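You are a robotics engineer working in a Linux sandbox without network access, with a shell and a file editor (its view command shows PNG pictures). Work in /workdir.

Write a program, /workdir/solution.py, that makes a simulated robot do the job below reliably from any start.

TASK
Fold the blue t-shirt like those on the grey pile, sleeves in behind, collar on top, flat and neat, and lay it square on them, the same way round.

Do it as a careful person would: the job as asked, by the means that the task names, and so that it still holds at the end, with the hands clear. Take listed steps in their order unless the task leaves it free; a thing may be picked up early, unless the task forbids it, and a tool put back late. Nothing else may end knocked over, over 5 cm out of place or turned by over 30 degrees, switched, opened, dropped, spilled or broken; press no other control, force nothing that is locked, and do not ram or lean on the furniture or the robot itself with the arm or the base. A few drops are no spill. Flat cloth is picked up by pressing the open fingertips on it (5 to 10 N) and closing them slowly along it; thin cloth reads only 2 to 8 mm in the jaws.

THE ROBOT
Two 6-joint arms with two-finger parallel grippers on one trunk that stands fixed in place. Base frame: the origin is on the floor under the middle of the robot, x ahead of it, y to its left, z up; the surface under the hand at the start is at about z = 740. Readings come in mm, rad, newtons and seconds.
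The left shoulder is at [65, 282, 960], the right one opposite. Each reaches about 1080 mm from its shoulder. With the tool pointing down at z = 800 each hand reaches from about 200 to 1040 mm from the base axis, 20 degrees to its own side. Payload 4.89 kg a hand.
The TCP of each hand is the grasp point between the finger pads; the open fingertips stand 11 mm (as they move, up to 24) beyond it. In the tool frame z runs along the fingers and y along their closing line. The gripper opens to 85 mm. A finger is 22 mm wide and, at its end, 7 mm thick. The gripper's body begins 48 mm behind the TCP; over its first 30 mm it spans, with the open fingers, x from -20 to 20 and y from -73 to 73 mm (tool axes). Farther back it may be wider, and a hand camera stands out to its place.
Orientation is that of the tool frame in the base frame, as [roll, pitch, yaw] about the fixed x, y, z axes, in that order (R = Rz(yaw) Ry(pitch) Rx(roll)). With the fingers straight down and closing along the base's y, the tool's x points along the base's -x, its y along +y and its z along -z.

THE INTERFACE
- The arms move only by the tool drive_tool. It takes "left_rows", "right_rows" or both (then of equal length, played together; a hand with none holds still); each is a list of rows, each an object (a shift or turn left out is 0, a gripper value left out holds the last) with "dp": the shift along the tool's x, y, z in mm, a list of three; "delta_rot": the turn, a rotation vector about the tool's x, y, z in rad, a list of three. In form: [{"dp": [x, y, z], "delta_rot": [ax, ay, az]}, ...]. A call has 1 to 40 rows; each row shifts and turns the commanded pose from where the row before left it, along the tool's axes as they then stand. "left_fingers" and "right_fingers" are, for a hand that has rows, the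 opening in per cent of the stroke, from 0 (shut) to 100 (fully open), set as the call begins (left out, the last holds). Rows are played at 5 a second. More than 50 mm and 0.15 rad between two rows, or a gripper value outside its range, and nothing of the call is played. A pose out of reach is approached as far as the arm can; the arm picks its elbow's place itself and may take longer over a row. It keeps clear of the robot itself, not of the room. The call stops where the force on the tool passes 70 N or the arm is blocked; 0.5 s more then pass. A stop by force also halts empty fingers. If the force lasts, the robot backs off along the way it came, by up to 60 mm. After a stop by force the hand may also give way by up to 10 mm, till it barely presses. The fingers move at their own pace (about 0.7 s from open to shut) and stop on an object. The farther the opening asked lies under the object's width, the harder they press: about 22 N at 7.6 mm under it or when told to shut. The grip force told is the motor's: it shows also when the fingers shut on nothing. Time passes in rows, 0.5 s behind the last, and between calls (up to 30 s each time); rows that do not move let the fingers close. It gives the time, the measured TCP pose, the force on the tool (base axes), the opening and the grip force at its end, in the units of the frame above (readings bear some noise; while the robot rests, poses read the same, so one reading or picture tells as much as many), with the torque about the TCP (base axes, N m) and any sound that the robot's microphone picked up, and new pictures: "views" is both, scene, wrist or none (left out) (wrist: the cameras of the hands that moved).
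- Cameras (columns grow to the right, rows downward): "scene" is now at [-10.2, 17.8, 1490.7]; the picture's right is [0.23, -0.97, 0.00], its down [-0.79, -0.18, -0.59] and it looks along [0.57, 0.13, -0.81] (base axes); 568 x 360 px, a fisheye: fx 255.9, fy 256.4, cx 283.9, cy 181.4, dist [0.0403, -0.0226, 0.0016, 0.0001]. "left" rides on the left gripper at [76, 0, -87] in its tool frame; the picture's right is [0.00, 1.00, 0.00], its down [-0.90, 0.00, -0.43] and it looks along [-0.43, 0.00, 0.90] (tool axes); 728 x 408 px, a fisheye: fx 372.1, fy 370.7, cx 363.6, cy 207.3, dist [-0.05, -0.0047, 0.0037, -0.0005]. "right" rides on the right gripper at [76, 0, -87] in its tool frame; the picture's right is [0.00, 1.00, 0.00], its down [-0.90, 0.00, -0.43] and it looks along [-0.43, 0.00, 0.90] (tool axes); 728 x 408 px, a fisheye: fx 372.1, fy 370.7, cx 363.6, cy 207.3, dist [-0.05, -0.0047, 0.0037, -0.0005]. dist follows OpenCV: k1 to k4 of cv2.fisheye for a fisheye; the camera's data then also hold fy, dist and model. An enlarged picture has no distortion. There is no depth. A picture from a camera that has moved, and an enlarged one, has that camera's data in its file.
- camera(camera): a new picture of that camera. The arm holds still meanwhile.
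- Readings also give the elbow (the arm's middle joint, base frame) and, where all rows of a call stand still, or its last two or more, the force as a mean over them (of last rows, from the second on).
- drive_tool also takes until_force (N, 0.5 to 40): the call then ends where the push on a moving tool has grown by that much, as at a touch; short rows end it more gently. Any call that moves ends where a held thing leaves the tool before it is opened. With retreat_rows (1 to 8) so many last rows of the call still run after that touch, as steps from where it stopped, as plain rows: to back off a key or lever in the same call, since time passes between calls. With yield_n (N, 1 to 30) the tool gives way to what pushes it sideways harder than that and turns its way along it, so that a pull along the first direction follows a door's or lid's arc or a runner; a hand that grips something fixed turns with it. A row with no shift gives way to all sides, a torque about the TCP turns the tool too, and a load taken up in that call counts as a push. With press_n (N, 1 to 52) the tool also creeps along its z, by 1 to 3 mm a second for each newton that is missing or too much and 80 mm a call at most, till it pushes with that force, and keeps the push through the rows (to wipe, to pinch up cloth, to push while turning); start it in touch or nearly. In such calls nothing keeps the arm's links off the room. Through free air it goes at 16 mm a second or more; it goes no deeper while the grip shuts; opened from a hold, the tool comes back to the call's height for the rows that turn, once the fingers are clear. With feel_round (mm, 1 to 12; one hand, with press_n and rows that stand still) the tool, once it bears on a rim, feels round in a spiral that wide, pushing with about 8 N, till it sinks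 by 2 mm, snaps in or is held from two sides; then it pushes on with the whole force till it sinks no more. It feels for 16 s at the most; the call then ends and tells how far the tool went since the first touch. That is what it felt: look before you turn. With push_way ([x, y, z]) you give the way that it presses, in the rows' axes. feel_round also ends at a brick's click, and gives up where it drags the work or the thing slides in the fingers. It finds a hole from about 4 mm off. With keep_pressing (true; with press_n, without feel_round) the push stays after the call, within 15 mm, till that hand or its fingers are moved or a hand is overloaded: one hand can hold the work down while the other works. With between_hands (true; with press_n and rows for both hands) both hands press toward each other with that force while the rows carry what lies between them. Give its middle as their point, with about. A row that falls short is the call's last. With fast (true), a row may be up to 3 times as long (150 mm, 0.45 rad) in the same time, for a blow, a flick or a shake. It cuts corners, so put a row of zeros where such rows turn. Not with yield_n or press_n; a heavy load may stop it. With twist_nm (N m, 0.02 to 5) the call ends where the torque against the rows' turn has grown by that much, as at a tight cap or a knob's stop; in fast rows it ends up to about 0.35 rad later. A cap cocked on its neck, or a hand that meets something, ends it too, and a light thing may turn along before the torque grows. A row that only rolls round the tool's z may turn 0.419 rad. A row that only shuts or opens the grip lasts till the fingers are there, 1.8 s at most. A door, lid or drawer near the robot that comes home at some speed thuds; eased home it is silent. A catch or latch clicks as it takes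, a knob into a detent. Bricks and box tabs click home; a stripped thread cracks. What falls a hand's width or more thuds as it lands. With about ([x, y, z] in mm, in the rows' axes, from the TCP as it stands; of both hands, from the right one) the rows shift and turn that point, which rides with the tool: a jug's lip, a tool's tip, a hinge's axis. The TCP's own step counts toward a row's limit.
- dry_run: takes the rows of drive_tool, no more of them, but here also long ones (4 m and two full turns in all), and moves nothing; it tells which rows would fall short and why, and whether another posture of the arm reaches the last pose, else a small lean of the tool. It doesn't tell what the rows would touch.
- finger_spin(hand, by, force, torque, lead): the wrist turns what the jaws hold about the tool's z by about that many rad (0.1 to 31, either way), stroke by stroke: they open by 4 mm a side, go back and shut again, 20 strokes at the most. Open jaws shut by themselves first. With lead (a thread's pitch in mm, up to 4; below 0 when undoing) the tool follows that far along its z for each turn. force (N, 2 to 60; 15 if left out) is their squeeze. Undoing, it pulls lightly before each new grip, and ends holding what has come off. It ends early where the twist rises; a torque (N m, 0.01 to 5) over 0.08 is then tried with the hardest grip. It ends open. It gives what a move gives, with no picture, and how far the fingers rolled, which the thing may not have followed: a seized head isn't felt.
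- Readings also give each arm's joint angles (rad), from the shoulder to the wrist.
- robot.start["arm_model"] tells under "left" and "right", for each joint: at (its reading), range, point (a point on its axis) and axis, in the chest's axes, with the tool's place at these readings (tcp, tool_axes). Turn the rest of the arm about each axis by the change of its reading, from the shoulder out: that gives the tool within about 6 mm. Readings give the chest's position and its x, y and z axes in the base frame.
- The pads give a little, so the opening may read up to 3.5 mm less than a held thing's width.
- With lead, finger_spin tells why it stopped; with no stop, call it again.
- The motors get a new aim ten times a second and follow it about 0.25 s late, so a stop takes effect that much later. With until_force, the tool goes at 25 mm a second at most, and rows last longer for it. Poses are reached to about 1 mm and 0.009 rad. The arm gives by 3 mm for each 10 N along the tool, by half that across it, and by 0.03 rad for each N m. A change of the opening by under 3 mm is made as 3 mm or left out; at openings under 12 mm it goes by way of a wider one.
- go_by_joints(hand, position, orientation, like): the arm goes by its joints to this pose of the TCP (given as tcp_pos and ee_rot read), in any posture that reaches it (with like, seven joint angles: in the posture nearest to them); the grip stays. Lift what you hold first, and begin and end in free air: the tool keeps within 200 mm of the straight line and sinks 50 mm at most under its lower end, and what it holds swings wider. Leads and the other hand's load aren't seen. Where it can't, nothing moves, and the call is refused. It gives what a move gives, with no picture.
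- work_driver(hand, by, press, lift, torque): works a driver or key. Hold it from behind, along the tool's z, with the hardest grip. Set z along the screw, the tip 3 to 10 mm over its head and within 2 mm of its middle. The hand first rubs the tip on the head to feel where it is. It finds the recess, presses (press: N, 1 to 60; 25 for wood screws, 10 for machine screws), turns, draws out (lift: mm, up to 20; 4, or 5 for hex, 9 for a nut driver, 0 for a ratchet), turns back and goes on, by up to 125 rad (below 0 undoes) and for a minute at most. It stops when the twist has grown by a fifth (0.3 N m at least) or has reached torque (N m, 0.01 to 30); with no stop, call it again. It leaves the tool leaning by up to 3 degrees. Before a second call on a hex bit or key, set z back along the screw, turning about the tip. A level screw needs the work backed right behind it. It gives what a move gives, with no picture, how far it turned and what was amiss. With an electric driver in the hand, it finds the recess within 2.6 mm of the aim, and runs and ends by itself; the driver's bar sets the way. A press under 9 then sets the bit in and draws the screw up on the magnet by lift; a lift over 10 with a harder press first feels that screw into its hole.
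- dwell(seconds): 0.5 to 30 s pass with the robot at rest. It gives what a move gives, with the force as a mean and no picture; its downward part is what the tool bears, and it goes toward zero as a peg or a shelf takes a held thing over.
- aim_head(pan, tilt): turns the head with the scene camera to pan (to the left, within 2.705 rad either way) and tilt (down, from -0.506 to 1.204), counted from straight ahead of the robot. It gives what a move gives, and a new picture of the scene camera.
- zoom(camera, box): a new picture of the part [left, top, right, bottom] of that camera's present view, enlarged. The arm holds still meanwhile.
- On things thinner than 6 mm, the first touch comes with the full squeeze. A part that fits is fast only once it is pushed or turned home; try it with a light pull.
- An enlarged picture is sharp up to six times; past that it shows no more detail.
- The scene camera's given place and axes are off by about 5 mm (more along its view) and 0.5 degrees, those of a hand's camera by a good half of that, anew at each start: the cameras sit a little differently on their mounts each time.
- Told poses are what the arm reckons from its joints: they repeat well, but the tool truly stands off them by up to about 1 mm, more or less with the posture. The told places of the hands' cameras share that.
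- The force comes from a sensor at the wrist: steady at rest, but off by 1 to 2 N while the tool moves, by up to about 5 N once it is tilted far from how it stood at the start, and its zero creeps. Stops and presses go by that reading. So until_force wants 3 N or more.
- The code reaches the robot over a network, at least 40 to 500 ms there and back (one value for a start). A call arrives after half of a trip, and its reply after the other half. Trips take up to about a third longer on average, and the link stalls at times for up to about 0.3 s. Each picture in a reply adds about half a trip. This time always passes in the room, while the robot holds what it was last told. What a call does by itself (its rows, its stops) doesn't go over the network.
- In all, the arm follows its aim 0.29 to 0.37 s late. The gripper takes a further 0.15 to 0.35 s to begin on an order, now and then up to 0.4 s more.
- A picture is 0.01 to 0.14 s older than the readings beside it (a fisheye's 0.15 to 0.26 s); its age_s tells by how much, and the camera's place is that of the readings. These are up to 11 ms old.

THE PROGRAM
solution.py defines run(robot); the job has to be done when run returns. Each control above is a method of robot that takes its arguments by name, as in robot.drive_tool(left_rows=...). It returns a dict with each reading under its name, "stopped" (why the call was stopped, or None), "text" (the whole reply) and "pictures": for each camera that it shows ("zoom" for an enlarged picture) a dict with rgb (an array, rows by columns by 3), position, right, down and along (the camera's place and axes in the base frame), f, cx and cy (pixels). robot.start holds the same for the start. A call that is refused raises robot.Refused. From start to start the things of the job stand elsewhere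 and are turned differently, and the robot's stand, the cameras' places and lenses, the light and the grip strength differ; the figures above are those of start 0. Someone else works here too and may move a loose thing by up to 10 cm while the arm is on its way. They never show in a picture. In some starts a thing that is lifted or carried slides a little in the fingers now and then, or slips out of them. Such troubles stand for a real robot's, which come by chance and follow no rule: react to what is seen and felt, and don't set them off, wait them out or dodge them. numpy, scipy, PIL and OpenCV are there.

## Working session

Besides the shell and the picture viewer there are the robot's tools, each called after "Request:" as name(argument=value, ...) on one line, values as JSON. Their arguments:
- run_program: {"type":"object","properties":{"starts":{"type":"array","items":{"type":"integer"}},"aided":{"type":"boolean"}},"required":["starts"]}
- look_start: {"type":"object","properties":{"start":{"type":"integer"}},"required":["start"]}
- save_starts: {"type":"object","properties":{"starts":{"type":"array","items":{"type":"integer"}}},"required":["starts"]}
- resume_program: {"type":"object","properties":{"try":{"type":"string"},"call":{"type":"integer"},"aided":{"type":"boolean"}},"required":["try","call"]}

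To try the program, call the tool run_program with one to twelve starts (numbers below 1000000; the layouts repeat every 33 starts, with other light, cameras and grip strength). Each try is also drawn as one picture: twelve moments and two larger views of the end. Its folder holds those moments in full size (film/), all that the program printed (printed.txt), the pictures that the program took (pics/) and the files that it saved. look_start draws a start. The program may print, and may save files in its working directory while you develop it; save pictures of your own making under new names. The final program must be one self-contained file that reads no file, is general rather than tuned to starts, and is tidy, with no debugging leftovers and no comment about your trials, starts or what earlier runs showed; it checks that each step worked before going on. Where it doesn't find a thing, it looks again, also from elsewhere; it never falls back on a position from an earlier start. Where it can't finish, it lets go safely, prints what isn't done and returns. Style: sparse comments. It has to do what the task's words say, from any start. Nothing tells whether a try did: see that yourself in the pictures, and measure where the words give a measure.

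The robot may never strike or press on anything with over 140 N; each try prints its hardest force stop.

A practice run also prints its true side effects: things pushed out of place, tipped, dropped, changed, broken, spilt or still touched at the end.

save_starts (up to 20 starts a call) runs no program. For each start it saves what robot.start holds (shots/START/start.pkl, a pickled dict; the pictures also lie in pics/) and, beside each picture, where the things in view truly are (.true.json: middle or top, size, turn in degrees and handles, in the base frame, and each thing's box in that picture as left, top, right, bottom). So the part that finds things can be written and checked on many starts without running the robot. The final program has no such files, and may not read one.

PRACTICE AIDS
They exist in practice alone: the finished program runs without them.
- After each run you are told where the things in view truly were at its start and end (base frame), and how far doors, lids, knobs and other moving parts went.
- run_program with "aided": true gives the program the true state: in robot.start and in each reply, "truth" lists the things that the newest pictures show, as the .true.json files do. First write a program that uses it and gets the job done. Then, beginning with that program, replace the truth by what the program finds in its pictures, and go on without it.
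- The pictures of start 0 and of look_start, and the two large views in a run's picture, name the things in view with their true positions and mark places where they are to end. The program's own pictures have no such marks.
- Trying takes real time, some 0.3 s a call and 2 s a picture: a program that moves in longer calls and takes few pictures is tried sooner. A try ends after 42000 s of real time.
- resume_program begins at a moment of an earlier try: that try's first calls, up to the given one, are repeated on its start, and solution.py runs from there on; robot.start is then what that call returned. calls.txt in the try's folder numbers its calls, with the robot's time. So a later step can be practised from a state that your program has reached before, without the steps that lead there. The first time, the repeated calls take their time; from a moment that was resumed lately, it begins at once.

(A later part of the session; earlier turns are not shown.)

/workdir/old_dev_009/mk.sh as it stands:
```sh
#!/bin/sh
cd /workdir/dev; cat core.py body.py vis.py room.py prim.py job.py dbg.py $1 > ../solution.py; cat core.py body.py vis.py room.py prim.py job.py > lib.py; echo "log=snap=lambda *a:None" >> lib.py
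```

```bash
cd /workdir; ls; ls dev; wc -l dev/*.py; cat dev/mk.sh
```

```text
dev
old_dev_009
pics
runs
shots
solution.py
start0
big.py
body.py
chain.py
col.py
core.py
dbg.py
e2.py
e3.py
e4.py
e5.py
e6.py
e7.py
e8.py
ed.py
fake.py
fview.py
grip.py
job.py
layouts.json
lg.sh
lib.py
mk.sh
mont.py
pile.py
piles.py
pin.py
plans.py
prim.py
refake.py
res.py
room.py
seq.py
tools.py
try.sh
vis.py
why.py
x1.py
x2.py
x3.py
xbase.py
    14 dev/big.py
   103 dev/body.py
    42 dev/chain.py
    12 dev/col.py
   123 dev/core.py
    44 dev/dbg.py
    23 dev/e2.py
    64 dev/e3.py
    11 dev/e4.py
    25 dev/e5.py
    18 dev/e6.py
    17 dev/e7.py
    14 dev/e8.py
     4 dev/ed.py
   119 dev/fake.py
    19 dev/fview.py
    11 dev/grip.py
   436 dev/job.py
  1420 dev/lib.py
    13 dev/mont.py
   152 dev/pile.py
    16 dev/piles.py
     8 dev/pin.py
    13 dev/plans.py
   190 dev/prim.py
    29 dev/refake.py
    10 dev/res.py
    94 dev/room.py
    15 dev/seq.py
    18 dev/tools.py
   321 dev/vis.py
    26 dev/why.py
    20 dev/x1.py
    13 dev/x2.py
    18 dev/x3.py
    25 dev/xbase.py
  3500 total
#!/bin/sh
cd /workdir/dev; cat core.py body.py vis.py room.py prim.py pile.py job.py dbg.py xbase.py $1 > ../solution.py; cat core.py body.py vis.py room.py prim.py pile.py job.py > lib.py; echo "log=snap=lambda *a:None" >> lib.py
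```

```bash
cd /workdir/dev; cat core.py body.py
```

```text
from collections import namedtuple
from itertools import islice, product

import cv2
import numpy as np
from scipy import ndimage, spatial
from scipy.spatial.transform import Rotation

HANDS = ("left", "right")
SIDE = {"left": 1.0, "right": -1.0}
UP = np.array([0.0, 0.0, 1.0])
TABLE, PILE_TOP, TUB_TOP = 740.0, 779.0, 815.0
WIDTH, FOLDED = 286.0, 372.0
# The sides open a little whenever the shirt hangs, so they are folded narrower than the pile.
STRIP = 262.0


def unit(v):
    v = np.asarray(v, float)
    return v / max(np.linalg.norm(v), 1e-9)


def heading(v):
    return float(np.arctan2(v[1], v[0]))


def way(angle):
    return np.array([np.cos(angle), np.sin(angle)])


def across(v):
    return np.array([-v[1], v[0]])


def spun(points, angle):
    return np.asarray(points) @ np.array([way(angle), across(way(angle))])


def wrap(angle):
    return (angle + np.pi) % (2 * np.pi) - np.pi


def at(xy, z):
    return np.array([xy[0], xy[1], z], float)


def turn_between(a, b):
    return Rotation.from_matrix(a.T @ b).as_rotvec()


def other(hand):
    return "right" if hand == "left" else "left"


def dot(a, b):
    return np.sum(a * b, axis=-1)


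def frame(v):
    """The tool's axes in one pose or many: fingers down, closing across the yaw, then leant along the lean vector."""
    lean = Rotation.from_rotvec(v[..., [5, 4, 3]] * [1, -1, 0])
    return (lean * Rotation.from_rotvec(v[..., 3:4] * UP)).as_matrix() * [-1, 1, -1]


class Arm:
    """Closed-form kinematics of one arm, elbow up."""

    UPPER, FORE, OFFSET, WRIST, HAND = 425.0, 392.2, 134.0, 100.0, 242.0

    def __init__(self, hand, start):
        model = start["arm_model"][hand]
        self.side = SIDE[hand]
        self.base = np.array(model["point"][0]) + np.array(start["chest position"])
        self.range = np.array(model["range"])[[0, 1, 3, 4, 5, 6]] + [0.08, -0.08]
        # Folded any tighter, the arm meets its own base.
        self.range[1, 0], self.range[2, 1] = -0.75, 2.68

    def bearing(self, p):
        x, y = (np.asarray(p)[..., :2] - self.base[:2]).T
        return np.arctan2(y, x) + self.side * np.arcsin(np.minimum(1.0, self.OFFSET / np.hypot(x, y)))

    def solve(self, p, R):
        """Joint angles and the stretch that is left (mm, below 0 out of reach)."""
        x, z = R[..., 0], R[..., 2]
        wrist = p - self.HAND * z
        psi = self.bearing(wrist)
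        e = np.stack([np.cos(psi), np.sin(psi), 0 * psi], -1)
        n = e[..., [1, 0, 2]] * [-1, 1, 0]
        a = np.cross(z, n)
        a /= np.linalg.norm(a, axis=-1, keepdims=True) + 1e-9
        v = wrist - self.WRIST * a - self.base
        r, h = dot(v, e), v[..., 2]
        span = np.hypot(r, h)
        elbow = np.arccos(np.clip((span**2 - self.UPPER**2 - self.FORE**2) / (2 * self.UPPER * self.FORE), -1, 1))
        shoulder = np.arctan2(r, h) - np.arctan2(self.FORE * np.sin(elbow), self.UPPER + self.FORE * np.cos(elbow))
        pitch = shoulder + elbow - np.arctan2(-a[..., 2], dot(a, e))
        swing = np.arccos(np.clip(-self.side * dot(z, n), -1, 1))
        roll = self.side * np.arctan2(dot(np.cross(a, x), z), -dot(a, x))
        return np.stack([-self.side * psi, shoulder, elbow, pitch, swing, roll], -1), self.UPPER + self.FORE - span

    def reaches(self, p, R, spare=12.0):
        q, stretch = self.solve(p, R)
        inside = np.all((q > self.range[:, 0]) & (q < self.range[:, 1]), axis=-1)
        return inside & (stretch > spare) & (np.abs(np.sin(q[..., 4])) > 0.25)

    def balls(self, p, R):
        """Centres and radii of balls that cover the arm from the upper arm to the gripper's body."""
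        q, _ = self.solve(p, R)
        psi = -self.side * q[0]
        e, inward = at(way(psi), 0), -self.side * at(way(psi + np.pi / 2), 0)
        elbow = self.base + self.UPPER * (np.sin(q[1]) * e + np.cos(q[1]) * UP)
        wrist = p - self.HAND * R[:, 2]
        a = unit(np.cross(R[:, 2], -self.side * inward))
        knuckle = wrist - self.WRIST * a
        fore = knuckle - self.OFFSET * inward
        links = [(self.base, self.base + 160 * inward, 70), (self.base + 138 * inward, elbow + 138 * inward, 48),
                 (elbow - 10 * inward, elbow + 160 * inward, 66),
                 (elbow, fore, 44), (fore - 20 * inward, knuckle, 46), (knuckle - 25 * a, wrist, 46),
                 (wrist - 25 * R[:, 2], p - 125 * R[:, 2], 46), (p + R @ [0, -15, -105], p + R @ [0, 15, -105], 42),
                 (p + R @ [0, -52, -66], p + R @ [0, 52, -66], 22),
                 (p + R @ [76, -8, -105], p + R @ [76, 8, -105], 32), (p + R @ [0, -36, -36], p + R @ [0, 36, -36], 19)]
        steps = [np.linspace(a, b, 2 + int(np.linalg.norm(b - a) / 45)) for a, b, _ in links]
        return np.vstack(steps), np.concatenate([np.full(len(s), link[2]) for s, link in zip(steps, links)])


def pose(p, yaw, lean=(0.0, 0.0)):
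    """A hand's pose as x, y, z, yaw and the lean vector, which blend linearly along a path."""
    lean = np.asarray(lean, float)
    return np.concatenate([np.broadcast_to([*p, yaw], (*lean.shape[:-1], 4)), lean], -1)


def tip_length(opening):
    """How far the fingertips stand beyond the TCP."""
    return 57.0 * np.cos(np.arcsin(opening / 114.0 - 0.1045)) - 32.7


def tipped(tip, yaw, lean=(0.0, 0.0), opening=5.0):
    """The pose that has the fingertips at tip."""
    v = pose(tip, yaw, lean)
    v[..., :3] -= tip_length(opening) * frame(v)[..., 2]
    return v


def raised(poses, by):
    return {h: v + [0, 0, by, 0, 0, 0] for h, v in poses.items()}


def between(a, b):
    """The gap between two sets of balls."""
    return float(np.min(spatial.distance.cdist(a[0], b[0]) - a[1][:, None] - b[1]))


class Body:
    def __init__(self, robot):
        self.robot = robot
        self.state = robot.start
        self.arms = {h: Arm(h, robot.start) for h in HANDS}
        self.now = {h: self.measured(h, 0.0) for h in HANDS}

    def read(self, hand, name):
        return np.array(self.state[f"{hand}_{name}"], float)

    def measured(self, hand, near_yaw):
        R = Rotation.from_euler("xyz", self.read(hand, "ee_rot")).as_matrix()
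        lean = np.arccos(np.clip(-R[2, 2], -1, 1)) * unit(R[:2, 2])
        yaw = turn_between(R, frame(pose(np.zeros(3), 0.0, lean)))[2]
        return pose(self.read(hand, "tcp_pos"), near_yaw + wrap(yaw - near_yaw), lean)

    def reaches(self, hand, v, spare=12.0):
        return self.arms[hand].reaches(v[..., :3], frame(v), spare)

    def balls(self, hand, v):
        return self.arms[hand].balls(v[:3], frame(v))

    def gap(self, poses):
        return between(*(self.balls(h, poses[h]) for h in HANDS))

    def tip(self, hand):
        return self.now[hand][:3] + tip_length(5.0) * frame(self.now[hand])[:, 2]

    def rows(self, hand, path):
        p = self.read(hand, "tcp_pos")
        R = Rotation.from_euler("xyz", self.read(hand, "ee_rot")).as_matrix()
        rows = []
        for v in path:
            R1 = frame(v)
            rows.append({"dp": (R.T @ (v[:3] - p)).tolist(), "delta_rot": turn_between(R, R1).tolist()})
            p, R = v[:3], R1
        return rows

    def play(self, paths, **options):
        """Runs one pose a row; returns whether all rows were played."""
        count = len(next(iter(paths.values())))
        for first in range(0, count, 40):
            rows = {h + "_rows": self.rows(h, path[first:first + 40]) for h, path in paths.items()}
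            fast = any(np.linalg.norm(r["dp"]) > 49 or np.linalg.norm(r["delta_rot"]) > 0.148
                       for each in rows.values() for r in each)
            extra = dict(options, fast=True) if fast else dict(options)
            if first + 40 < count:
                extra.pop("views", None)
            self.state = self.robot.drive_tool(**rows, **extra)
            for h, path in paths.items():
                aim = path[min(first + 40, count) - 1]
                seen = self.measured(h, aim[3])
                self.now[h] = aim.copy() if np.linalg.norm(seen[:3] - aim[:3]) < 3 else seen
            if self.state["stopped"]:
                return False
        return True

    def paths(self, legs, start=None):
        """Each leg maps hands to poses and may set its own speed (mm/s) or number of rows."""
        hands = [h for h in HANDS if any(h in leg for leg in legs)]
        last = {h: (start or self.now)[h] for h in hands}
        paths = {h: [] for h in hands}
        for leg in legs:
            step = leg.get("speed", 600) / 5
            goal = {h: np.asarray(leg.get(h, last[h]), float) for h in hands}
            count = leg.get("rows", 1)
            for h in hands:
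                d = goal[h] - last[h]
                swing = (abs(d[3]) + np.hypot(d[4], d[5])) / np.clip(step / 300, 0.13, 0.4)
                count = max(count, int(np.ceil(max(np.linalg.norm(d[:3]) / step, swing))))
            for h in hands:
                paths[h] += [last[h] + (goal[h] - last[h]) * (i + 1) / count for i in range(count)]
            last = goal
        return paths
```

```bash
cd /workdir/dev; cat vis.py
```

```text
def project(picture, points):
    """Pixel coordinates of base-frame points, and which of them the picture shows."""
    d = np.asarray(points, np.float32) - np.asarray(picture["position"], np.float32)
    x, y, z = (d @ np.asarray(picture[k], np.float32) for k in ("right", "down", "along"))
    if picture.get("model") == "fisheye":
        r = np.maximum(np.hypot(x, y), 1e-6)
        t = np.arctan2(r, z)
        k1, k2, k3, k4 = (float(k) for k in picture["dist"])
        t2 = t * t
        scale = t * (1 + t2 * (k1 + t2 * (k2 + t2 * (k3 + t2 * k4)))) / r
        ahead = t < 1.0
    else:
        scale = 1 / np.maximum(z, 1.0)
        ahead = z > 1
    u = float(picture["cx"]) + float(picture["f"]) * x * scale
    v = float(picture["cy"]) + float(picture.get("fy", picture["f"])) * y * scale
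    rows, columns = picture["rgb"].shape[:2]
    return u, v, ahead & (u > 1) & (v > 1) & (u < columns - 2) & (v < rows - 2)


def disc(radius):
    size = 2 * max(1, int(round(radius))) + 1
    return cv2.getStructuringElement(cv2.MORPH_ELLIPSE, (size, size))


class Plan:
    """A picture seen from straight above on the plane of height z; rows run along x, columns along y."""

    def __init__(self, picture, low, high, z, cell=2.0, balls=None, part=1.0):
        self.low, self.cell, self.z = np.array(low, float), cell, z
        xs, ys = (np.arange(low[i], high[i], cell, dtype=np.float32) for i in (0, 1))
        self.xy = np.stack(np.meshgrid(xs, ys, indexing="ij"), -1)
        points = np.dstack([self.xy, np.full(self.xy.shape[:2], z, np.float32)])
        u, v, self.seen = project(picture, points)
        if balls is not None:
            rays = points[::4, ::4] - np.asarray(picture["position"], np.float32)
            rays /= np.linalg.norm(rays, axis=2, keepdims=True)
            to = (balls[0] - picture["position"]).astype(np.float32)
            touch = np.sqrt(np.maximum((to**2).sum(1) - (balls[1] + 8)**2, 0))
            hidden = (rays @ to.T > touch).any(2)
            self.seen &= ~hidden.repeat(4, 0).repeat(4, 1)[:len(xs), :len(ys)]
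        self.rgb = cv2.remap(picture["rgb"], u, v, cv2.INTER_LINEAR)
        logs = np.log(cv2.GaussianBlur(self.rgb.astype(np.float32), (0, 0), 1.0) + 4)
        yellow = (logs[..., 0] + logs[..., 1]) / 2 - logs[..., 2]
        self.light = logs[..., 1] - (np.percentile(logs[..., 1][self.seen], 88) if self.seen.any() else 0)
        central = np.outer(np.hanning(len(xs)) + 0.1, np.hanning(len(ys)) + 0.1)
        counts, edges = np.histogram(yellow, 120, (-0.3, 0.9), weights=central * (self.seen & (self.light > -0.35)))
        self.seen &= v < part * len(picture["rgb"])
        # Yellowness against the table top: about -0.2 on the grey shirts and -0.5 on the blue one.
        self.tint = np.where(self.seen, yellow - edges[np.argmax(ndimage.gaussian_filter1d(counts * 1.0, 1.5))], 0)

    def index(self, xy):
        return (np.asarray(xy) - self.low) / self.cell

    def read(self, layer, xy):
        index = np.moveaxis(self.index(xy), -1, 0)
        values = ndimage.map_coordinates(layer, index.reshape(2, -1), order=1, mode="nearest", output=float)
        return values.reshape(index.shape[1:])

    def patch(self, mask, thin, least):
        """The largest connected part of the mask, without threads and holes, if it has the least area."""
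        labels, count = ndimage.label(cv2.morphologyEx(mask.astype(np.uint8), cv2.MORPH_OPEN, disc(thin / self.cell)))
        sizes = np.bincount(labels.ravel())[1:]
        if not count or sizes.max() * self.cell**2 < least:
            return None
        return ndimage.binary_fill_holes(labels == 1 + np.argmax(sizes))

    def blue(self, least=8000):
        core = (self.tint < -0.33) & (self.light < -0.3)
        rim = cv2.dilate(core.astype(np.uint8), disc(8 / self.cell)).astype(bool) & (self.tint < -0.25)
        mask = self.patch(rim, 3, least)
        return None if mask is None else Shape(self, mask)

    def grey(self):
        mask = self.patch((self.tint < -0.1) & (self.tint > -0.28) & (self.light < -0.3), 9, 15000)
        return None if mask is None else Shape(self, mask)

    def filled(self, points):
        mask = np.zeros(self.seen.shape, np.uint8)
        return cv2.fillConvexPoly(mask, cv2.convexHull(self.index(points)[:, ::-1].round().astype(np.int32)), 1) > 0

    def distance(self, mask):
        """Signed distance from the mask."""
        out, inside = (cv2.distanceTransform(m.astype(np.uint8), cv2.DIST_L2, 5) for m in (~mask, mask))
        return np.minimum(out - inside, 1000) * self.cell


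def resampled(polygon, step):
    """Points and outward normals at even steps round a polygon."""
    ring = np.vstack([polygon, polygon[:1]])
    if np.sum(ring[:-1, 0] * ring[1:, 1] - ring[1:, 0] * ring[:-1, 1]) < 0:
        ring = ring[::-1]
    run = np.r_[0, np.cumsum(np.linalg.norm(np.diff(ring, axis=0), axis=1))]
    points = np.stack([np.interp(np.arange(0, run[-1], step), run, ring[:, i]) for i in (0, 1)], 1)
    tangents = np.roll(points, -2, 0) - np.roll(points, 2, 0)
    return points, tangents[:, ::-1] * [1, -1] / np.maximum(np.linalg.norm(tangents, axis=1, keepdims=True), 1e-6)


class Shape:
    """A silhouette on a plan, with those parts of its outline that are real edges."""

    STEP = 4.0

    def __init__(self, plan, mask):
        self.plan, self.mask = plan, mask
        self.inside = plan.xy[mask]
        self.area, self.centre = mask.sum() * plan.cell**2, self.inside.mean(0)
        ring = max(cv2.findContours(mask.astype(np.uint8), cv2.RETR_EXTERNAL, cv2.CHAIN_APPROX_NONE)[0], key=len)
        ring = ndimage.gaussian_filter1d(ring[:, 0, ::-1] * plan.cell + plan.low, 1.2, axis=0, mode="wrap")
        points, normals = resampled(ring, self.STEP)
        real = plan.read(np.pad(plan.seen[2:-2, 2:-2], 2).astype(np.float32), points + 6 * normals) > 0.99
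        self.points, self.normals = (points + plan.cell / 2 * normals)[real], normals[real]

    def sharpness(self, points, radius=50):
        kernel = disc(radius / self.plan.cell).astype(np.float32)
        return 1 - 2 * self.plan.read(cv2.filter2D(self.mask.astype(np.float32), -1, kernel / kernel.sum()), points)

    def inward(self, tip, radius=50):
        return unit(self.inside[np.linalg.norm(self.inside - tip, axis=1) < radius].mean(0) - tip)

    def ends(self):
        apart = spatial.distance.cdist(self.points, self.points)
        return self.points[list(np.unravel_index(np.argmax(apart), apart.shape))]

    def tip(self, xy, outward, within):
        """The point near xy that stands out farthest; None where no such edge shows."""
        d = self.points - xy
        near = (np.linalg.norm(d, axis=1) < within) & (self.normals @ outward > 0.3)
        return self.points[near][np.argmax((d @ outward - 0.3 * np.abs(d @ across(outward)))[near])] if near.any() else None

    def edge(self, xy, direction, within=45):
        """How far beyond xy the edge that faces the direction lies; nan where there is none."""
        d = self.points - xy
        near = (np.abs(d @ across(direction)) < 9) & (np.abs(d @ direction) < within) & (self.normals @ direction > 0.3)
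        return float(np.median(d[near] @ direction)) if near.any() else np.nan


def votes(model, normals, weights, shape, angle, cell=8.0):
    """The shift at which most of the turned model lies on the outline, and its count."""
    i, j = np.nonzero(spun(normals, angle) @ shape.normals[::2].T > 0.97)
    if not len(i):
        return 0.0, np.zeros(2)
    shifts = shape.points[::2][j] - spun(model, angle)[i]
    low = shifts.min(0)
    bins = ((shifts - low) / cell).astype(int)
    size = bins.max(0) + 1
    counts = np.bincount(bins[:, 0] * size[1] + bins[:, 1], weights[i], minlength=size.prod()).reshape(size).astype(np.float32)
    counts = cv2.GaussianBlur(counts, (0, 0), 0.9, borderType=cv2.BORDER_CONSTANT)
    return float(counts.max()), low + (np.array(np.unravel_index(counts.argmax(), counts.shape)) + 0.5) * cell


def settle(model, normals, shape, shift, angle, turning=True):
    """Draws the model onto the outline; gives its shift, its angle and each point's distance from it."""
    tree = spatial.cKDTree(np.hstack([shape.points, 25 * shape.normals]))
    for scale in (16, 12, 9, 7, 5, 5, 5):
        p, n = spun(model, angle), spun(normals, angle)
        gap, j = tree.query(np.hstack([p + shift, 25 * n]))
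        weight = 1 / (1 + (gap / scale)**2)**2
        rows = np.c_[n, turning * (p[:, 0] * n[:, 1] - p[:, 1] * n[:, 0]) / 300]
        miss = np.sum((shape.points[j] - p - shift) * n, axis=1)
        step = np.linalg.solve(rows.T * weight @ rows + 3 * np.eye(3), rows.T @ (weight * miss))
        shift, angle = shift + step[:2], angle + step[2] / 300
    return shift, angle, tree.query(np.hstack([spun(model, angle) + shift, 25 * spun(normals, angle)]))[0]


def first_rim(coords, profile, seed, direction):
    """Where the table's wooden rim first shows on a tint profile, going out from the seed."""
    order = np.flatnonzero(direction * (coords - seed) > 0)[::direction]
    rise = profile[order] - ndimage.median_filter(profile[order], 25, origin=12, mode="nearest")
    hits = np.flatnonzero((rise > 0.04) & (profile[order] > 0.04))
    return float(coords[order[hits[0]]]) + 12 * direction if len(hits) else None


def table_edges(plan, seed):
    xs, ys = plan.xy[:, 0, 0], plan.xy[0, :, 1]
    band = np.percentile(plan.tint[:, np.abs(ys - seed[1]) < 400], 70, axis=1)
    return first_rim(xs, band, seed[0], -1), first_rim(xs, band, seed[0], 1)


def table_end(plan, seed):
    return first_rim(plan.xy[0, :, 1], np.percentile(plan.tint[15:-22], 70, axis=0), seed, -1)


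class Place:
    """Where a folded shirt lies: its middle and the direction of its collar end."""

    def __init__(self, centre, collar):
        self.centre, self.collar = centre, collar

    def at(self, aside, along):
        return self.centre + np.multiply.outer(along, self.collar) + np.multiply.outer(aside, across(self.collar))

    def own(self, xy):
        """How far points lie aside and along from the middle."""
        return (xy - self.centre) @ across(self.collar), (xy - self.centre) @ self.collar

    def corners(self):
        return self.at(np.array([1, 1, -1, -1]) * WIDTH / 2, np.array([1, -1, -1, 1]) * (FOLDED / 2 - 8))

    def moved(self, by):
        return Place(self.centre + by, self.collar)


class Folded(Place):
    """The place, width and length of a silhouette that is about rectangular."""

    def __init__(self, shape, collar=None):
        turns = np.exp(4j * np.arctan2(shape.normals[:, 1], shape.normals[:, 0]))
        mean = turns.mean()
        for _ in range(2):
            mean = turns[np.abs(np.angle(turns / mean)) < 0.9].mean()
        axes = [way(np.angle(mean) / 4 + k * np.pi / 2) for k in range(4)]
        ends = [self.extent(shape, a) for a in axes]
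        centre = axes[0] * (ends[0] - ends[2]) / 2 + axes[1] * (ends[1] - ends[3]) / 2
        first = int(ends[1] + ends[3] > ends[0] + ends[2])
        k = max((first, first + 2), key=lambda k: self.neck(shape, centre, axes[k])) if collar is None else int(np.argmax(axes @ collar))
        self.collar, self.notch, self.shape = axes[k], self.neck(shape, centre, axes[k]), shape
        self.width = ends[k - 1] + ends[k - 3]
        # The neck points stand out beyond the rest of the collar end.
        top, bottom = ends[k] + 17, -ends[k - 2]
        self.length = top - bottom
        self.centre = centre + self.collar * ((top + bottom) / 2 - centre @ self.collar)

    @staticmethod
    def extent(shape, axis):
        facing = shape.normals @ axis > 0.8
        return float(np.median(shape.points[facing] @ axis)) if facing.any() else float(np.max(shape.points @ axis))

    @staticmethod
    def neck(shape, centre, axis):
        along, aside = (shape.points - centre) @ axis, np.abs((shape.points - centre) @ across(axis))
        middle, points, shoulders = (along[(aside >= a) & (aside < b)].max(initial=0) for a, b in ((0, 25), (55, 95), (115, 135)))
        return points - (middle + shoulders) / 2

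    def like_pile(self):
        return abs(self.width - WIDTH) < 40 and abs(self.length - FOLDED) < 45 and self.shape.area > 0.8 * WIDTH * FOLDED

    def fault(self, widths, lengths):
        """What keeps the silhouette from being a neat folded shirt with a size in these ranges, if anything."""
        aside, along = self.own(self.shape.points)
        neck = (along > self.length / 2 - 45) & (np.abs(aside) < 105)
        peaks = [aside[part][np.argmax(along[part])] for part in (neck & (aside > 20), neck & (aside < -20)) if part.any()]
        log('   folded', self.centre.round(), self.collar, 'size', round(self.width), round(self.length), 'ext', round(np.ptp(aside)), round(np.ptp(along)),
            'fill', round(self.shape.area / np.ptp(aside) / np.ptp(along), 3), 'notch', round(self.notch), 'peaks', np.round(peaks))
        if not (widths[0] < np.ptp(aside) < widths[1] and lengths[0] < np.ptp(along) < lengths[1]):
            return "its size is off"
        if self.shape.area < 0.84 * np.ptp(aside) * np.ptp(along):
            return "it is not square"
        if self.notch < 4 or len(peaks) < 2 or abs(sum(peaks)) > 50 or peaks[0] - peaks[1] < 105:
            return "its collar does not show in the middle"
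        return None


# Half of the flat shirt's outline: down from the neck points, and aside from its middle.
HALF = np.array([[24, 0], [22, 25], [15, 52], [0, 75], [22, 100], [58, 205], [159, 370], [298, 298], [281, 252], [690, 245], [690, 0]], float)
OUTLINE = np.vstack([HALF, HALF[-2:0:-1] * [1, -1]])
LENGTH = HALF[-1, 0]
STATIONS = np.arange(80.0, 660.0, 38.0)


class Pattern:
    """The flat shirt's outline, laid on a silhouette where it fits best."""

    MODEL, NORMALS = resampled(OUTLINE, 6.0)
    # The neck and the sleeves' ends tell more than the long straight edges do.
    WEIGHTS = np.select([MODEL[:, 0] < 32, np.abs(MODEL[:, 1]) > 260, MODEL[:, 0] < 290], [3.0, 1.6, 1.0], 0.6)

    def __init__(self, shape, near, guess=None):
        self.shape, self.near = shape, near
        if guess is None:
            angles = np.radians(np.arange(0, 360, 3))
            found = [votes(self.MODEL[::2], self.NORMALS[::2], self.WEIGHTS[::2], shape, a) for a in angles]
            counts = np.array([f[0] for f in found])
            peaks = np.flatnonzero(counts == ndimage.maximum_filter1d(counts, 5, mode="wrap"))
            guesses = [(found[k][1], angles[k]) for k in peaks[np.argsort(-counts[peaks])][:8]]
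        else:
            guesses = [(guess.origin, guess.angle)]
        fits = [settle(self.MODEL, self.NORMALS, shape, *g) for g in guesses]
        self.origin, self.angle, self.gaps = best = max(fits, key=self.merit)
        self.down, self.quality, self.shown = way(self.angle), self.merit(best), self.on_table(best)

    def on_table(self, fit):
        return (spun(self.MODEL, fit[1]) + fit[0])[:, 0] > self.near + 10

    def merit(self, fit):
        sample = spun(self.shape.inside[::len(self.shape.inside) // 300 + 1] - fit[0], -fit[1])
        outside = np.mean([cv2.pointPolygonTest(OUTLINE.astype(np.float32), tuple(map(float, p)), True) < -15 for p in sample])
        return np.average(np.where(self.on_table(fit), fit[2] < 11, 0.25), weights=self.WEIGHTS) - 0.5 * outside

    def at(self, down, aside):
        return self.origin + spun(np.stack(np.broadcast_arrays(down, aside), -1), self.angle)

    def share(self, down=(-9, 999), aside=(-999, 999), within=12, overhang=False):
        """How much of that part of the outline shows in the silhouette or, if that is allowed, hangs over the table's edge."""
        d, a = self.MODEL.T
        good = np.where(self.shown, self.gaps < within, overhang)
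        return float(np.mean(good[(d > down[0]) & (d < down[1]) & (a > min(aside)) & (a < max(aside))]))

    def lies_open(self, side):
        """Whether that side lies flat from the neck to the shoulder and round the hem corner."""
        parts = (((0, 62), (70, 185)), ((680, 999), (90, 235)), ((400, 680), (230, 270)))
        return all(self.share(down, np.multiply(aside, side), 14, True) > 0.7 for down, aside in parts)

    def widths(self, side):
        """How far the silhouette reaches to that side, from the shoulder down to the hem."""
        down, aside = spun(self.shape.points - self.origin, -self.angle).T
        return np.array([np.max(side * aside[np.abs(down - d) < 20], initial=0) for d in STATIONS])

    def neck_seam(self, picture):
        """How clearly the picture shows the deep neck seam that only the front has."""
        down, aside = np.mgrid[0:200, -130:130]
        u, v, _ = project(picture, np.dstack([self.at(down, aside), np.full(down.shape, self.shape.plan.z)]))
        grey = np.log(cv2.remap(picture["rgb"], u, v, cv2.INTER_CUBIC).mean(2, dtype=np.float32) + 4)
        lines = cv2.GaussianBlur(grey, (0, 0), 3.0) - cv2.GaussianBlur(grey, (0, 0), 1.0)
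        lines = np.clip(lines / (1.5 * np.median(np.abs(lines[60:])) + 1e-6), -2, 3)
        t, wide, deep, skew = np.meshgrid(np.linspace(-1.05, 1.05, 60), np.arange(70, 92, 3), np.arange(62, 106, 1.5),
                                          np.arange(-24, 25, 3), indexing="ij")
        curves = [10 + deep * np.cos(t), 130 + wide * np.sin(t) + skew * np.cos(t)]
        return float(ndimage.map_coordinates(lines, curves, order=1).mean(0).max())
```

```bash
cd /workdir/dev; cat room.py prim.py
```

```text
    """A step did not go as planned, and a new look has to decide what comes next."""


class Hopeless(Exception):
    """The job cannot be finished."""


class Room:
    """What the head camera tells about the table and the things on it."""

    def __init__(self, robot, body):
        self.robot, self.body = robot, body
        self.error = np.zeros(2)
        self.near = self.far = self.right = self.pile = self.plan = None

    def picture(self, reply, camera="scene"):
        picture = reply["pictures"][camera]
        return dict(picture, position=np.asarray(picture["position"], float) + at(self.error, 0))

    def hidden(self):
        return tuple(map(np.concatenate, zip(*(self.body.balls(h, self.body.now[h]) for h in HANDS))))

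    def survey(self):
        """Finds the blue shirt, turns the head to it and finds the table's edges."""
        pan = self.robot.start["head pan, tilt"][0]
        for pan in (pan, 0.0, -0.6, 0.6):
            scene = self.picture(self.robot.aim_head(pan=float(pan), tilt=0.87))
            shirt = Plan(scene, (150, -1300), (1350, 1300), TABLE, 4.0, self.hidden()).blue()
            if shirt is None:
                continue
            pan = heading(shirt.centre + [100, -30])
            scene = self.picture(self.robot.aim_head(pan=float(pan), tilt=0.87))
            self.middle = float(shirt.centre[1])
            plan = Plan(scene, shirt.centre - [520, 600], shirt.centre + [600, 600], TABLE, 4.0, self.hidden())
            self.near, self.far = table_edges(plan, shirt.centre)
            if self.near is not None and self.far is not None and self.far - self.near > 450:
                plan = Plan(scene, (self.near, self.middle - 1150), (self.far + 30, self.middle + 300), TABLE, 4.0, self.hidden())
                self.right = table_end(plan, self.middle - 550) or self.middle - 720
                return scene
        raise Hopeless("the blue shirt or the table was not found")

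    def whole(self, z):
        return Plan(self.scene, (self.near, self.middle - 950), (self.far + 30, self.middle + 950), z, 4.0, self.hidden())

    def close(self, points, z, margin=70):
        """An enlarged plan of the place that the points cover."""
        low, high = points.min(0) - margin, points.max(0) + margin
        ring = points[cv2.convexHull(points.astype(np.float32), returnPoints=False)[:, 0]]
        ring = (ring[:, None] + margin * way(np.arange(8) * np.pi / 4).T).reshape(-1, 2)
        u, v, _ = project(self.scene, np.c_[ring, np.full(len(ring), z)])
        rows, columns = self.scene["rgb"].shape[:2]
        box = [max(0, u.min()), max(0, v.min()), min(columns - 1, u.max()), min(rows - 1, v.max())]
        self.zoom = self.picture(self.robot.zoom(camera="scene", box=[int(c) for c in box]), "zoom")
        return Plan(self.zoom, (max(low[0], self.near), low[1]), high, z, 2.0, self.hidden())

    def update(self, scene):
        self.scene = scene
        plan = self.plan = self.whole(PILE_TOP - 17)
        self.grey = plan.grey()
        pile = np.zeros(plan.seen.shape, bool) if self.grey is None else self.grey.mask
        self.from_pile = plan.distance(pile if self.pile is None else pile | plan.filled(self.pile.corners()))
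        high = self.whole(TUB_TOP - 5)
        cloth = cv2.dilate((high.tint < -0.13).astype(np.uint8) & (high.light < -0.4), disc(7)) > 0
        other = (ndimage.uniform_filter(high.tint, 3) < -0.036) & ~cloth & (high.xy[..., 0] < self.far - 125)
        other = cv2.morphologyEx(other.astype(np.uint8), cv2.MORPH_OPEN, disc(7))
        # The wall shows through behind the tub, so its far part is taken as continued.
        other = ndimage.maximum_filter1d(other, 21, axis=0, origin=10)
        self.from_other = plan.distance(other > 0) - 10

    def clearance(self, xy):
        return np.minimum(self.plan.read(self.from_pile, xy), self.plan.read(self.from_other, xy))

    def ground(self, xy):
        return PILE_TOP if self.plan.read(self.from_pile, xy) < 0 else TABLE

    def off_walls(self, centres, radii, margin=8.0):
        if self.right is None:
            return True
        x, y = centres[:, 0], centres[:, 1]
        return not np.any((x + radii > self.far - margin) | ((y - radii < self.right + margin) & (x > 250)))

    def clear(self, centres, radii, pile=True):
        """Whether the balls keep off the walls, the table and what stands on it."""
        under = centres[:, 2] - radii
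        if not self.off_walls(centres, radii, 18.0) or under.min() < TABLE + 2:
            return False
        for layer, top in ((self.from_other, TUB_TOP + 4), (self.from_pile, PILE_TOP + 4))[:1 + pile]:
            low = under < top
            if low.any() and np.any(self.plan.read(layer, centres[low, :2]) < radii[low]):
                return False
        return True


# A place to pinch, the heading of the closing line, the play in that heading, and for a point of cloth its direction.
Spot = namedtuple("Spot", "xy line slack outward", defaults=(0.0, None))


class Hands:
    """Moves of one hand or both, checked against the reach, the room and each other."""

    PARKED = {"left": pose([420, 380, 1270], 0.0), "right": pose([380, -330, 1270], 0.0)}
    HOVER, INSET = 210.0, 21.0
    LEANS = np.array([[0, 0]] + [0.15 * k * way(a) for k in range(1, 10) for a in np.arange(12) * np.pi / 6])
    PITCHES = np.arange(-12, 13) * 0.1

    def __init__(self, robot):
        self.robot = robot
        self.body = Body(robot)
        self.room = Room(robot, self.body)
        self.holding = set()
        self.doubts = self.misses = 0

    def fits(self, hand, v, spare=12.0):
        return self.body.reaches(hand, v, spare) and self.room.clear(*self.body.balls(hand, v))

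    def apart(self, poses, by=12.0):
        return len(poses) < 2 or self.body.gap(poses) > by

    def free(self, legs, start=None):
        paths = self.body.paths(legs, start)
        poses = [dict(zip(paths, each)) for each in zip(*paths.values())]
        return all(all(self.fits(h, v, 2.0) for h, v in p.items()) and self.apart(p, 5.0) for p in poses)

    def held(self, hand, tip, yaw, before=(0.0, 0.0), roll=None):
        """Poses that have the fingertips at tip, each with its cost and its balls, from those that lean least.

        With roll, the lean about the closing line stays at that, so that the cloth is not twisted in its own plane.
        """
        if roll is None:
            poses = tipped(tip, yaw, spun(self.LEANS, self.body.arms[hand].bearing(tip)))
        else:
            poses = tipped(tip, yaw, roll * way(yaw) + np.outer(self.PITCHES, across(way(yaw))))
            poses[:, 3] -= roll * self.PITCHES / 2
        costs = np.linalg.norm(poses[:, 4:], axis=1) + 0.6 * np.linalg.norm(poses[:, 4:] - before, axis=1)
        for k in sorted(np.flatnonzero(self.body.reaches(hand, poses)), key=costs.take)[:40]:
            balls = self.body.balls(hand, poses[k])
            if self.room.clear(*balls):
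                yield costs[k], poses[k], balls

    def poses(self, places, height, yaws, before=None, rolls=None):
        """Poses for fingertips at these places, leaning away from each other as far as they must."""
        for count in (1, 30):
            options = [list(islice(self.held(h, at(xy, TABLE + height), yaws[h], before[h][4:] if before else (0, 0), rolls and rolls[h]), count))
                       for h, xy in places.items()]
            if not all(options):
                break
            for choice in sorted(product(*options), key=lambda each: sum(c[0] + c[0]**2 for c in each)):
                if len(choice) < 2 or between(choice[0][2], choice[1][2]) > 15:
                    return {h: c[1] for h, c in zip(places, choice)}
        return None

    def legs(self, yaws, *ways, rolls=None):
        """Turns (fingertip places, height, twist, leg options) into legs; None if one is out of reach."""
        legs = []
        for places, height, twist, options in ways:
            poses = self.poses(places, height, {h: yaws[h] + twist for h in places}, legs[-1] if legs else None, rolls)
            if poses is None:
                return None
            legs.append(dict(poses, **options))
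        return legs

    def pinching(self, hand, spot, opening=42.0, above=5.0):
        """Poses on the spot that have both fingertips level, the best first."""
        own = self.body.arms[hand].bearing(spot.xy)
        prefer = own + 0.4 * SIDE[hand]
        ground = self.room.ground(spot.xy)
        options = []
        for off in np.arange(-6, 7) * 0.26:
            for yaw in own + wrap(spot.line + off + np.array([-0.5, 0.5]) * np.pi - own):
                fingers = spot.xy + np.outer([-1, 1], across(way(yaw))) * (opening / 2 + 4)
                if abs(off) > spot.slack or abs(yaw - own) > 2.8 or fingers[:, 0].min() < self.room.near + 4:
                    continue
                if ground > TABLE or self.room.clearance(fingers).min() > 6:
                    options += [(abs(off) + 0.8 * abs(lean) + 0.2 * abs(yaw - prefer), yaw, lean) for lean in np.arange(-6, 7) * 0.12]
        for _, yaw, lean in sorted(options):
            v = tipped(at(spot.xy, ground + above + 11 * abs(np.sin(lean))), yaw, lean * way(yaw), opening)
            if self.fits(hand, v, 8.0) and self.fits(hand, v + [0, 0, 50, 0, 0, 0], 2.0):
                yield v

    def grips(self, spots, **how):
        """The ways to pinch all spots at once, each as the poses over them and on them."""
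        options = [list(enumerate(islice(self.pinching(h, spot, **how), 20))) for h, spot in spots.items()]
        for choice in sorted(product(*options), key=lambda each: sum(rank for rank, _ in each)):
            low = {h: v for h, (_, v) in zip(spots, choice)}
            hover = self.apart(low) and self.poses({h: s.xy for h, s in spots.items()}, self.HOVER, {h: v[3] for h, v in low.items()}, low)
            if hover and self.free([hover], raised(low, 50)):
                yield hover, low

    def go(self, *legs, **options):
        b = self.body
        paths = b.paths(legs)
        if len(paths) == 1:
            self.make_way(paths)
        if not all(self.room.off_walls(*b.balls(h, v), 0.0) for h, path in paths.items() for v in path):
            raise Again("the way is not clear")
        if not b.play(paths, **options) and "until_force" not in options:
            raise Again(b.state["stopped"])
        if any(b.read(h, "gripper_width") < 0.7 for h in self.holding):
            self.misses += 1
            raise Again("the shirt slipped from the fingers")

    def make_way(self, paths):
        b = self.body
        (hand, path), = paths.items()
        idle = other(hand)
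        for out in (0, 120, 240, 360):
            v = b.now[idle] + [0, out * SIDE[idle], out / 4, 0, 0, 0]
            if min(b.gap({hand: p, idle: v}) for p in path) > 35:
                break
        if out and idle not in self.holding and self.fits(idle, v):
            b.play(b.paths([{idle: v}]))

    def park(self, *legs, **options):
        """Takes both hands out of the head camera's view; returns its picture."""
        self.body.play(self.body.paths([*legs, self.PARKED]), views="scene", **options)
        return self.room.picture(self.body.state)

    def pinch(self, spots, grip, shape, opening=42.0):
        """Pinches the cloth after checking its place with the hand cameras; returns the fingertips' places."""
        b, (hover, low) = self.body, grip
        self.go(hover, {"rows": 1}, views="wrist", **{h + "_fingers": opening / 0.85 for h in low})
        shifts = {h: self.misplaced(b.state["pictures"][h], shape, spot) for h, spot in spots.items()}
        self.doubts = self.doubts + 1 if any(s is None for s in shifts.values()) else 0
        if self.doubts % 2:
            raise Again("the shirt is not where it was seen")
        low = {h: v if shifts[h] is None else v + [*shifts[h], 0, 0, 0, 0] for h, v in low.items()}
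        if not all(self.fits(h, v, 0.0) for h, v in low.items()):
            low = next(self.grips({h: s._replace(xy=s.xy + low[h][:2] - grip[1][h][:2]) for h, s in spots.items()}, opening=opening), grip)[1]
        flat = [s for h, s in shifts.items() if s is not None and spots[h].outward is None]
        if flat:
            self.room.error += np.mean(flat, 0)
        self.go(raised(low, 50), dict(raised(low, 20), speed=300), dict(low, speed=120))
        for _ in range(3):
            self.go({**{h: b.now[h] for h in low}, "rows": 3}, press_n=V['press'])
            if all(b.read(h, "force")[2] > 3 for h in low):
                break
        self.holding = set(low)
        if V['regrip'] == 'two':
            self.holding = set()
            self.go({**{h: b.now[h] for h in low}, "rows": 4}, press_n=V['press'], **{h + "_fingers": 5 for h in low})
            self.holding = set(low)
        self.go({**{h: b.now[h] for h in low}, "rows": 1 if V['regrip'] == 'two' else 4}, press_n=V['press'], **{h + "_fingers": 0 for h in low})
        held = {h: b.tip(h)[:2] for h in low}
        if V['regrip'] == 'again':
            self.go(raised({h: b.now[h] for h in low}, 6), {"rows": 1}, **{h + "_fingers": 0 for h in low})
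        if V['regrip'] == 'late':
            self.go(raised({h: b.now[h] for h in low}, 8))
            self.go({h: b.now[h] for h in low}, **{h + "_fingers": 0 for h in low})
        return held

    def misplaced(self, picture, shape, spot):
        """By how much the spot has to shift, as a hand camera sees the cloth; None if it looks different."""
        seen = Plan(picture, spot.xy - 400, spot.xy + 400, shape.plan.z, part=0.56).blue(400)
        if seen is None:
            return None
        if spot.outward is not None:
            tip = seen.tip(spot.xy, spot.outward, 75)
            shift = None if tip is None else tip + (self.INSET + 8 * (self.misses % 3)) * seen.inward(tip) - spot.xy
            log('   tip', shift)
            return shift
        near = np.argsort(np.linalg.norm(seen.points - spot.xy, axis=1))[:220]
        if len(near) < 12:
            return np.zeros(2)
        shift, _, gaps = settle(seen.points[near], seen.normals[near], shape, np.zeros(2), 0.0, turning=False)
        log('   reg', -shift, len(gaps), np.mean(gaps < 9).round(2))
        return -shift if np.mean(gaps < 9) > 0.45 and np.linalg.norm(shift) < 32 else None

    def let_go(self, opening=32.0):
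        here = {h: self.body.now[h] for h in self.holding}
        self.holding = set()
        up = {h: self.lifted(h, v, 130) for h, v in here.items()}
        return self.park(dict(here, rows=3), dict(raised(here, 30), speed=150), up, **{h + "_fingers": opening / 0.85 for h in here})

    def lifted(self, hand, v, by):
        """The pose that much higher, drawn in where it would be out of reach."""
        inward = -way(self.body.arms[hand].bearing(v))
        for back in range(0, 200, 20):
            up = v + [*(back * inward), by, 0, 0, 0]
            if self.body.reaches(hand, up, 4.0):
                return up
        return v + [0, 0, by, 0, 0, 0]
```

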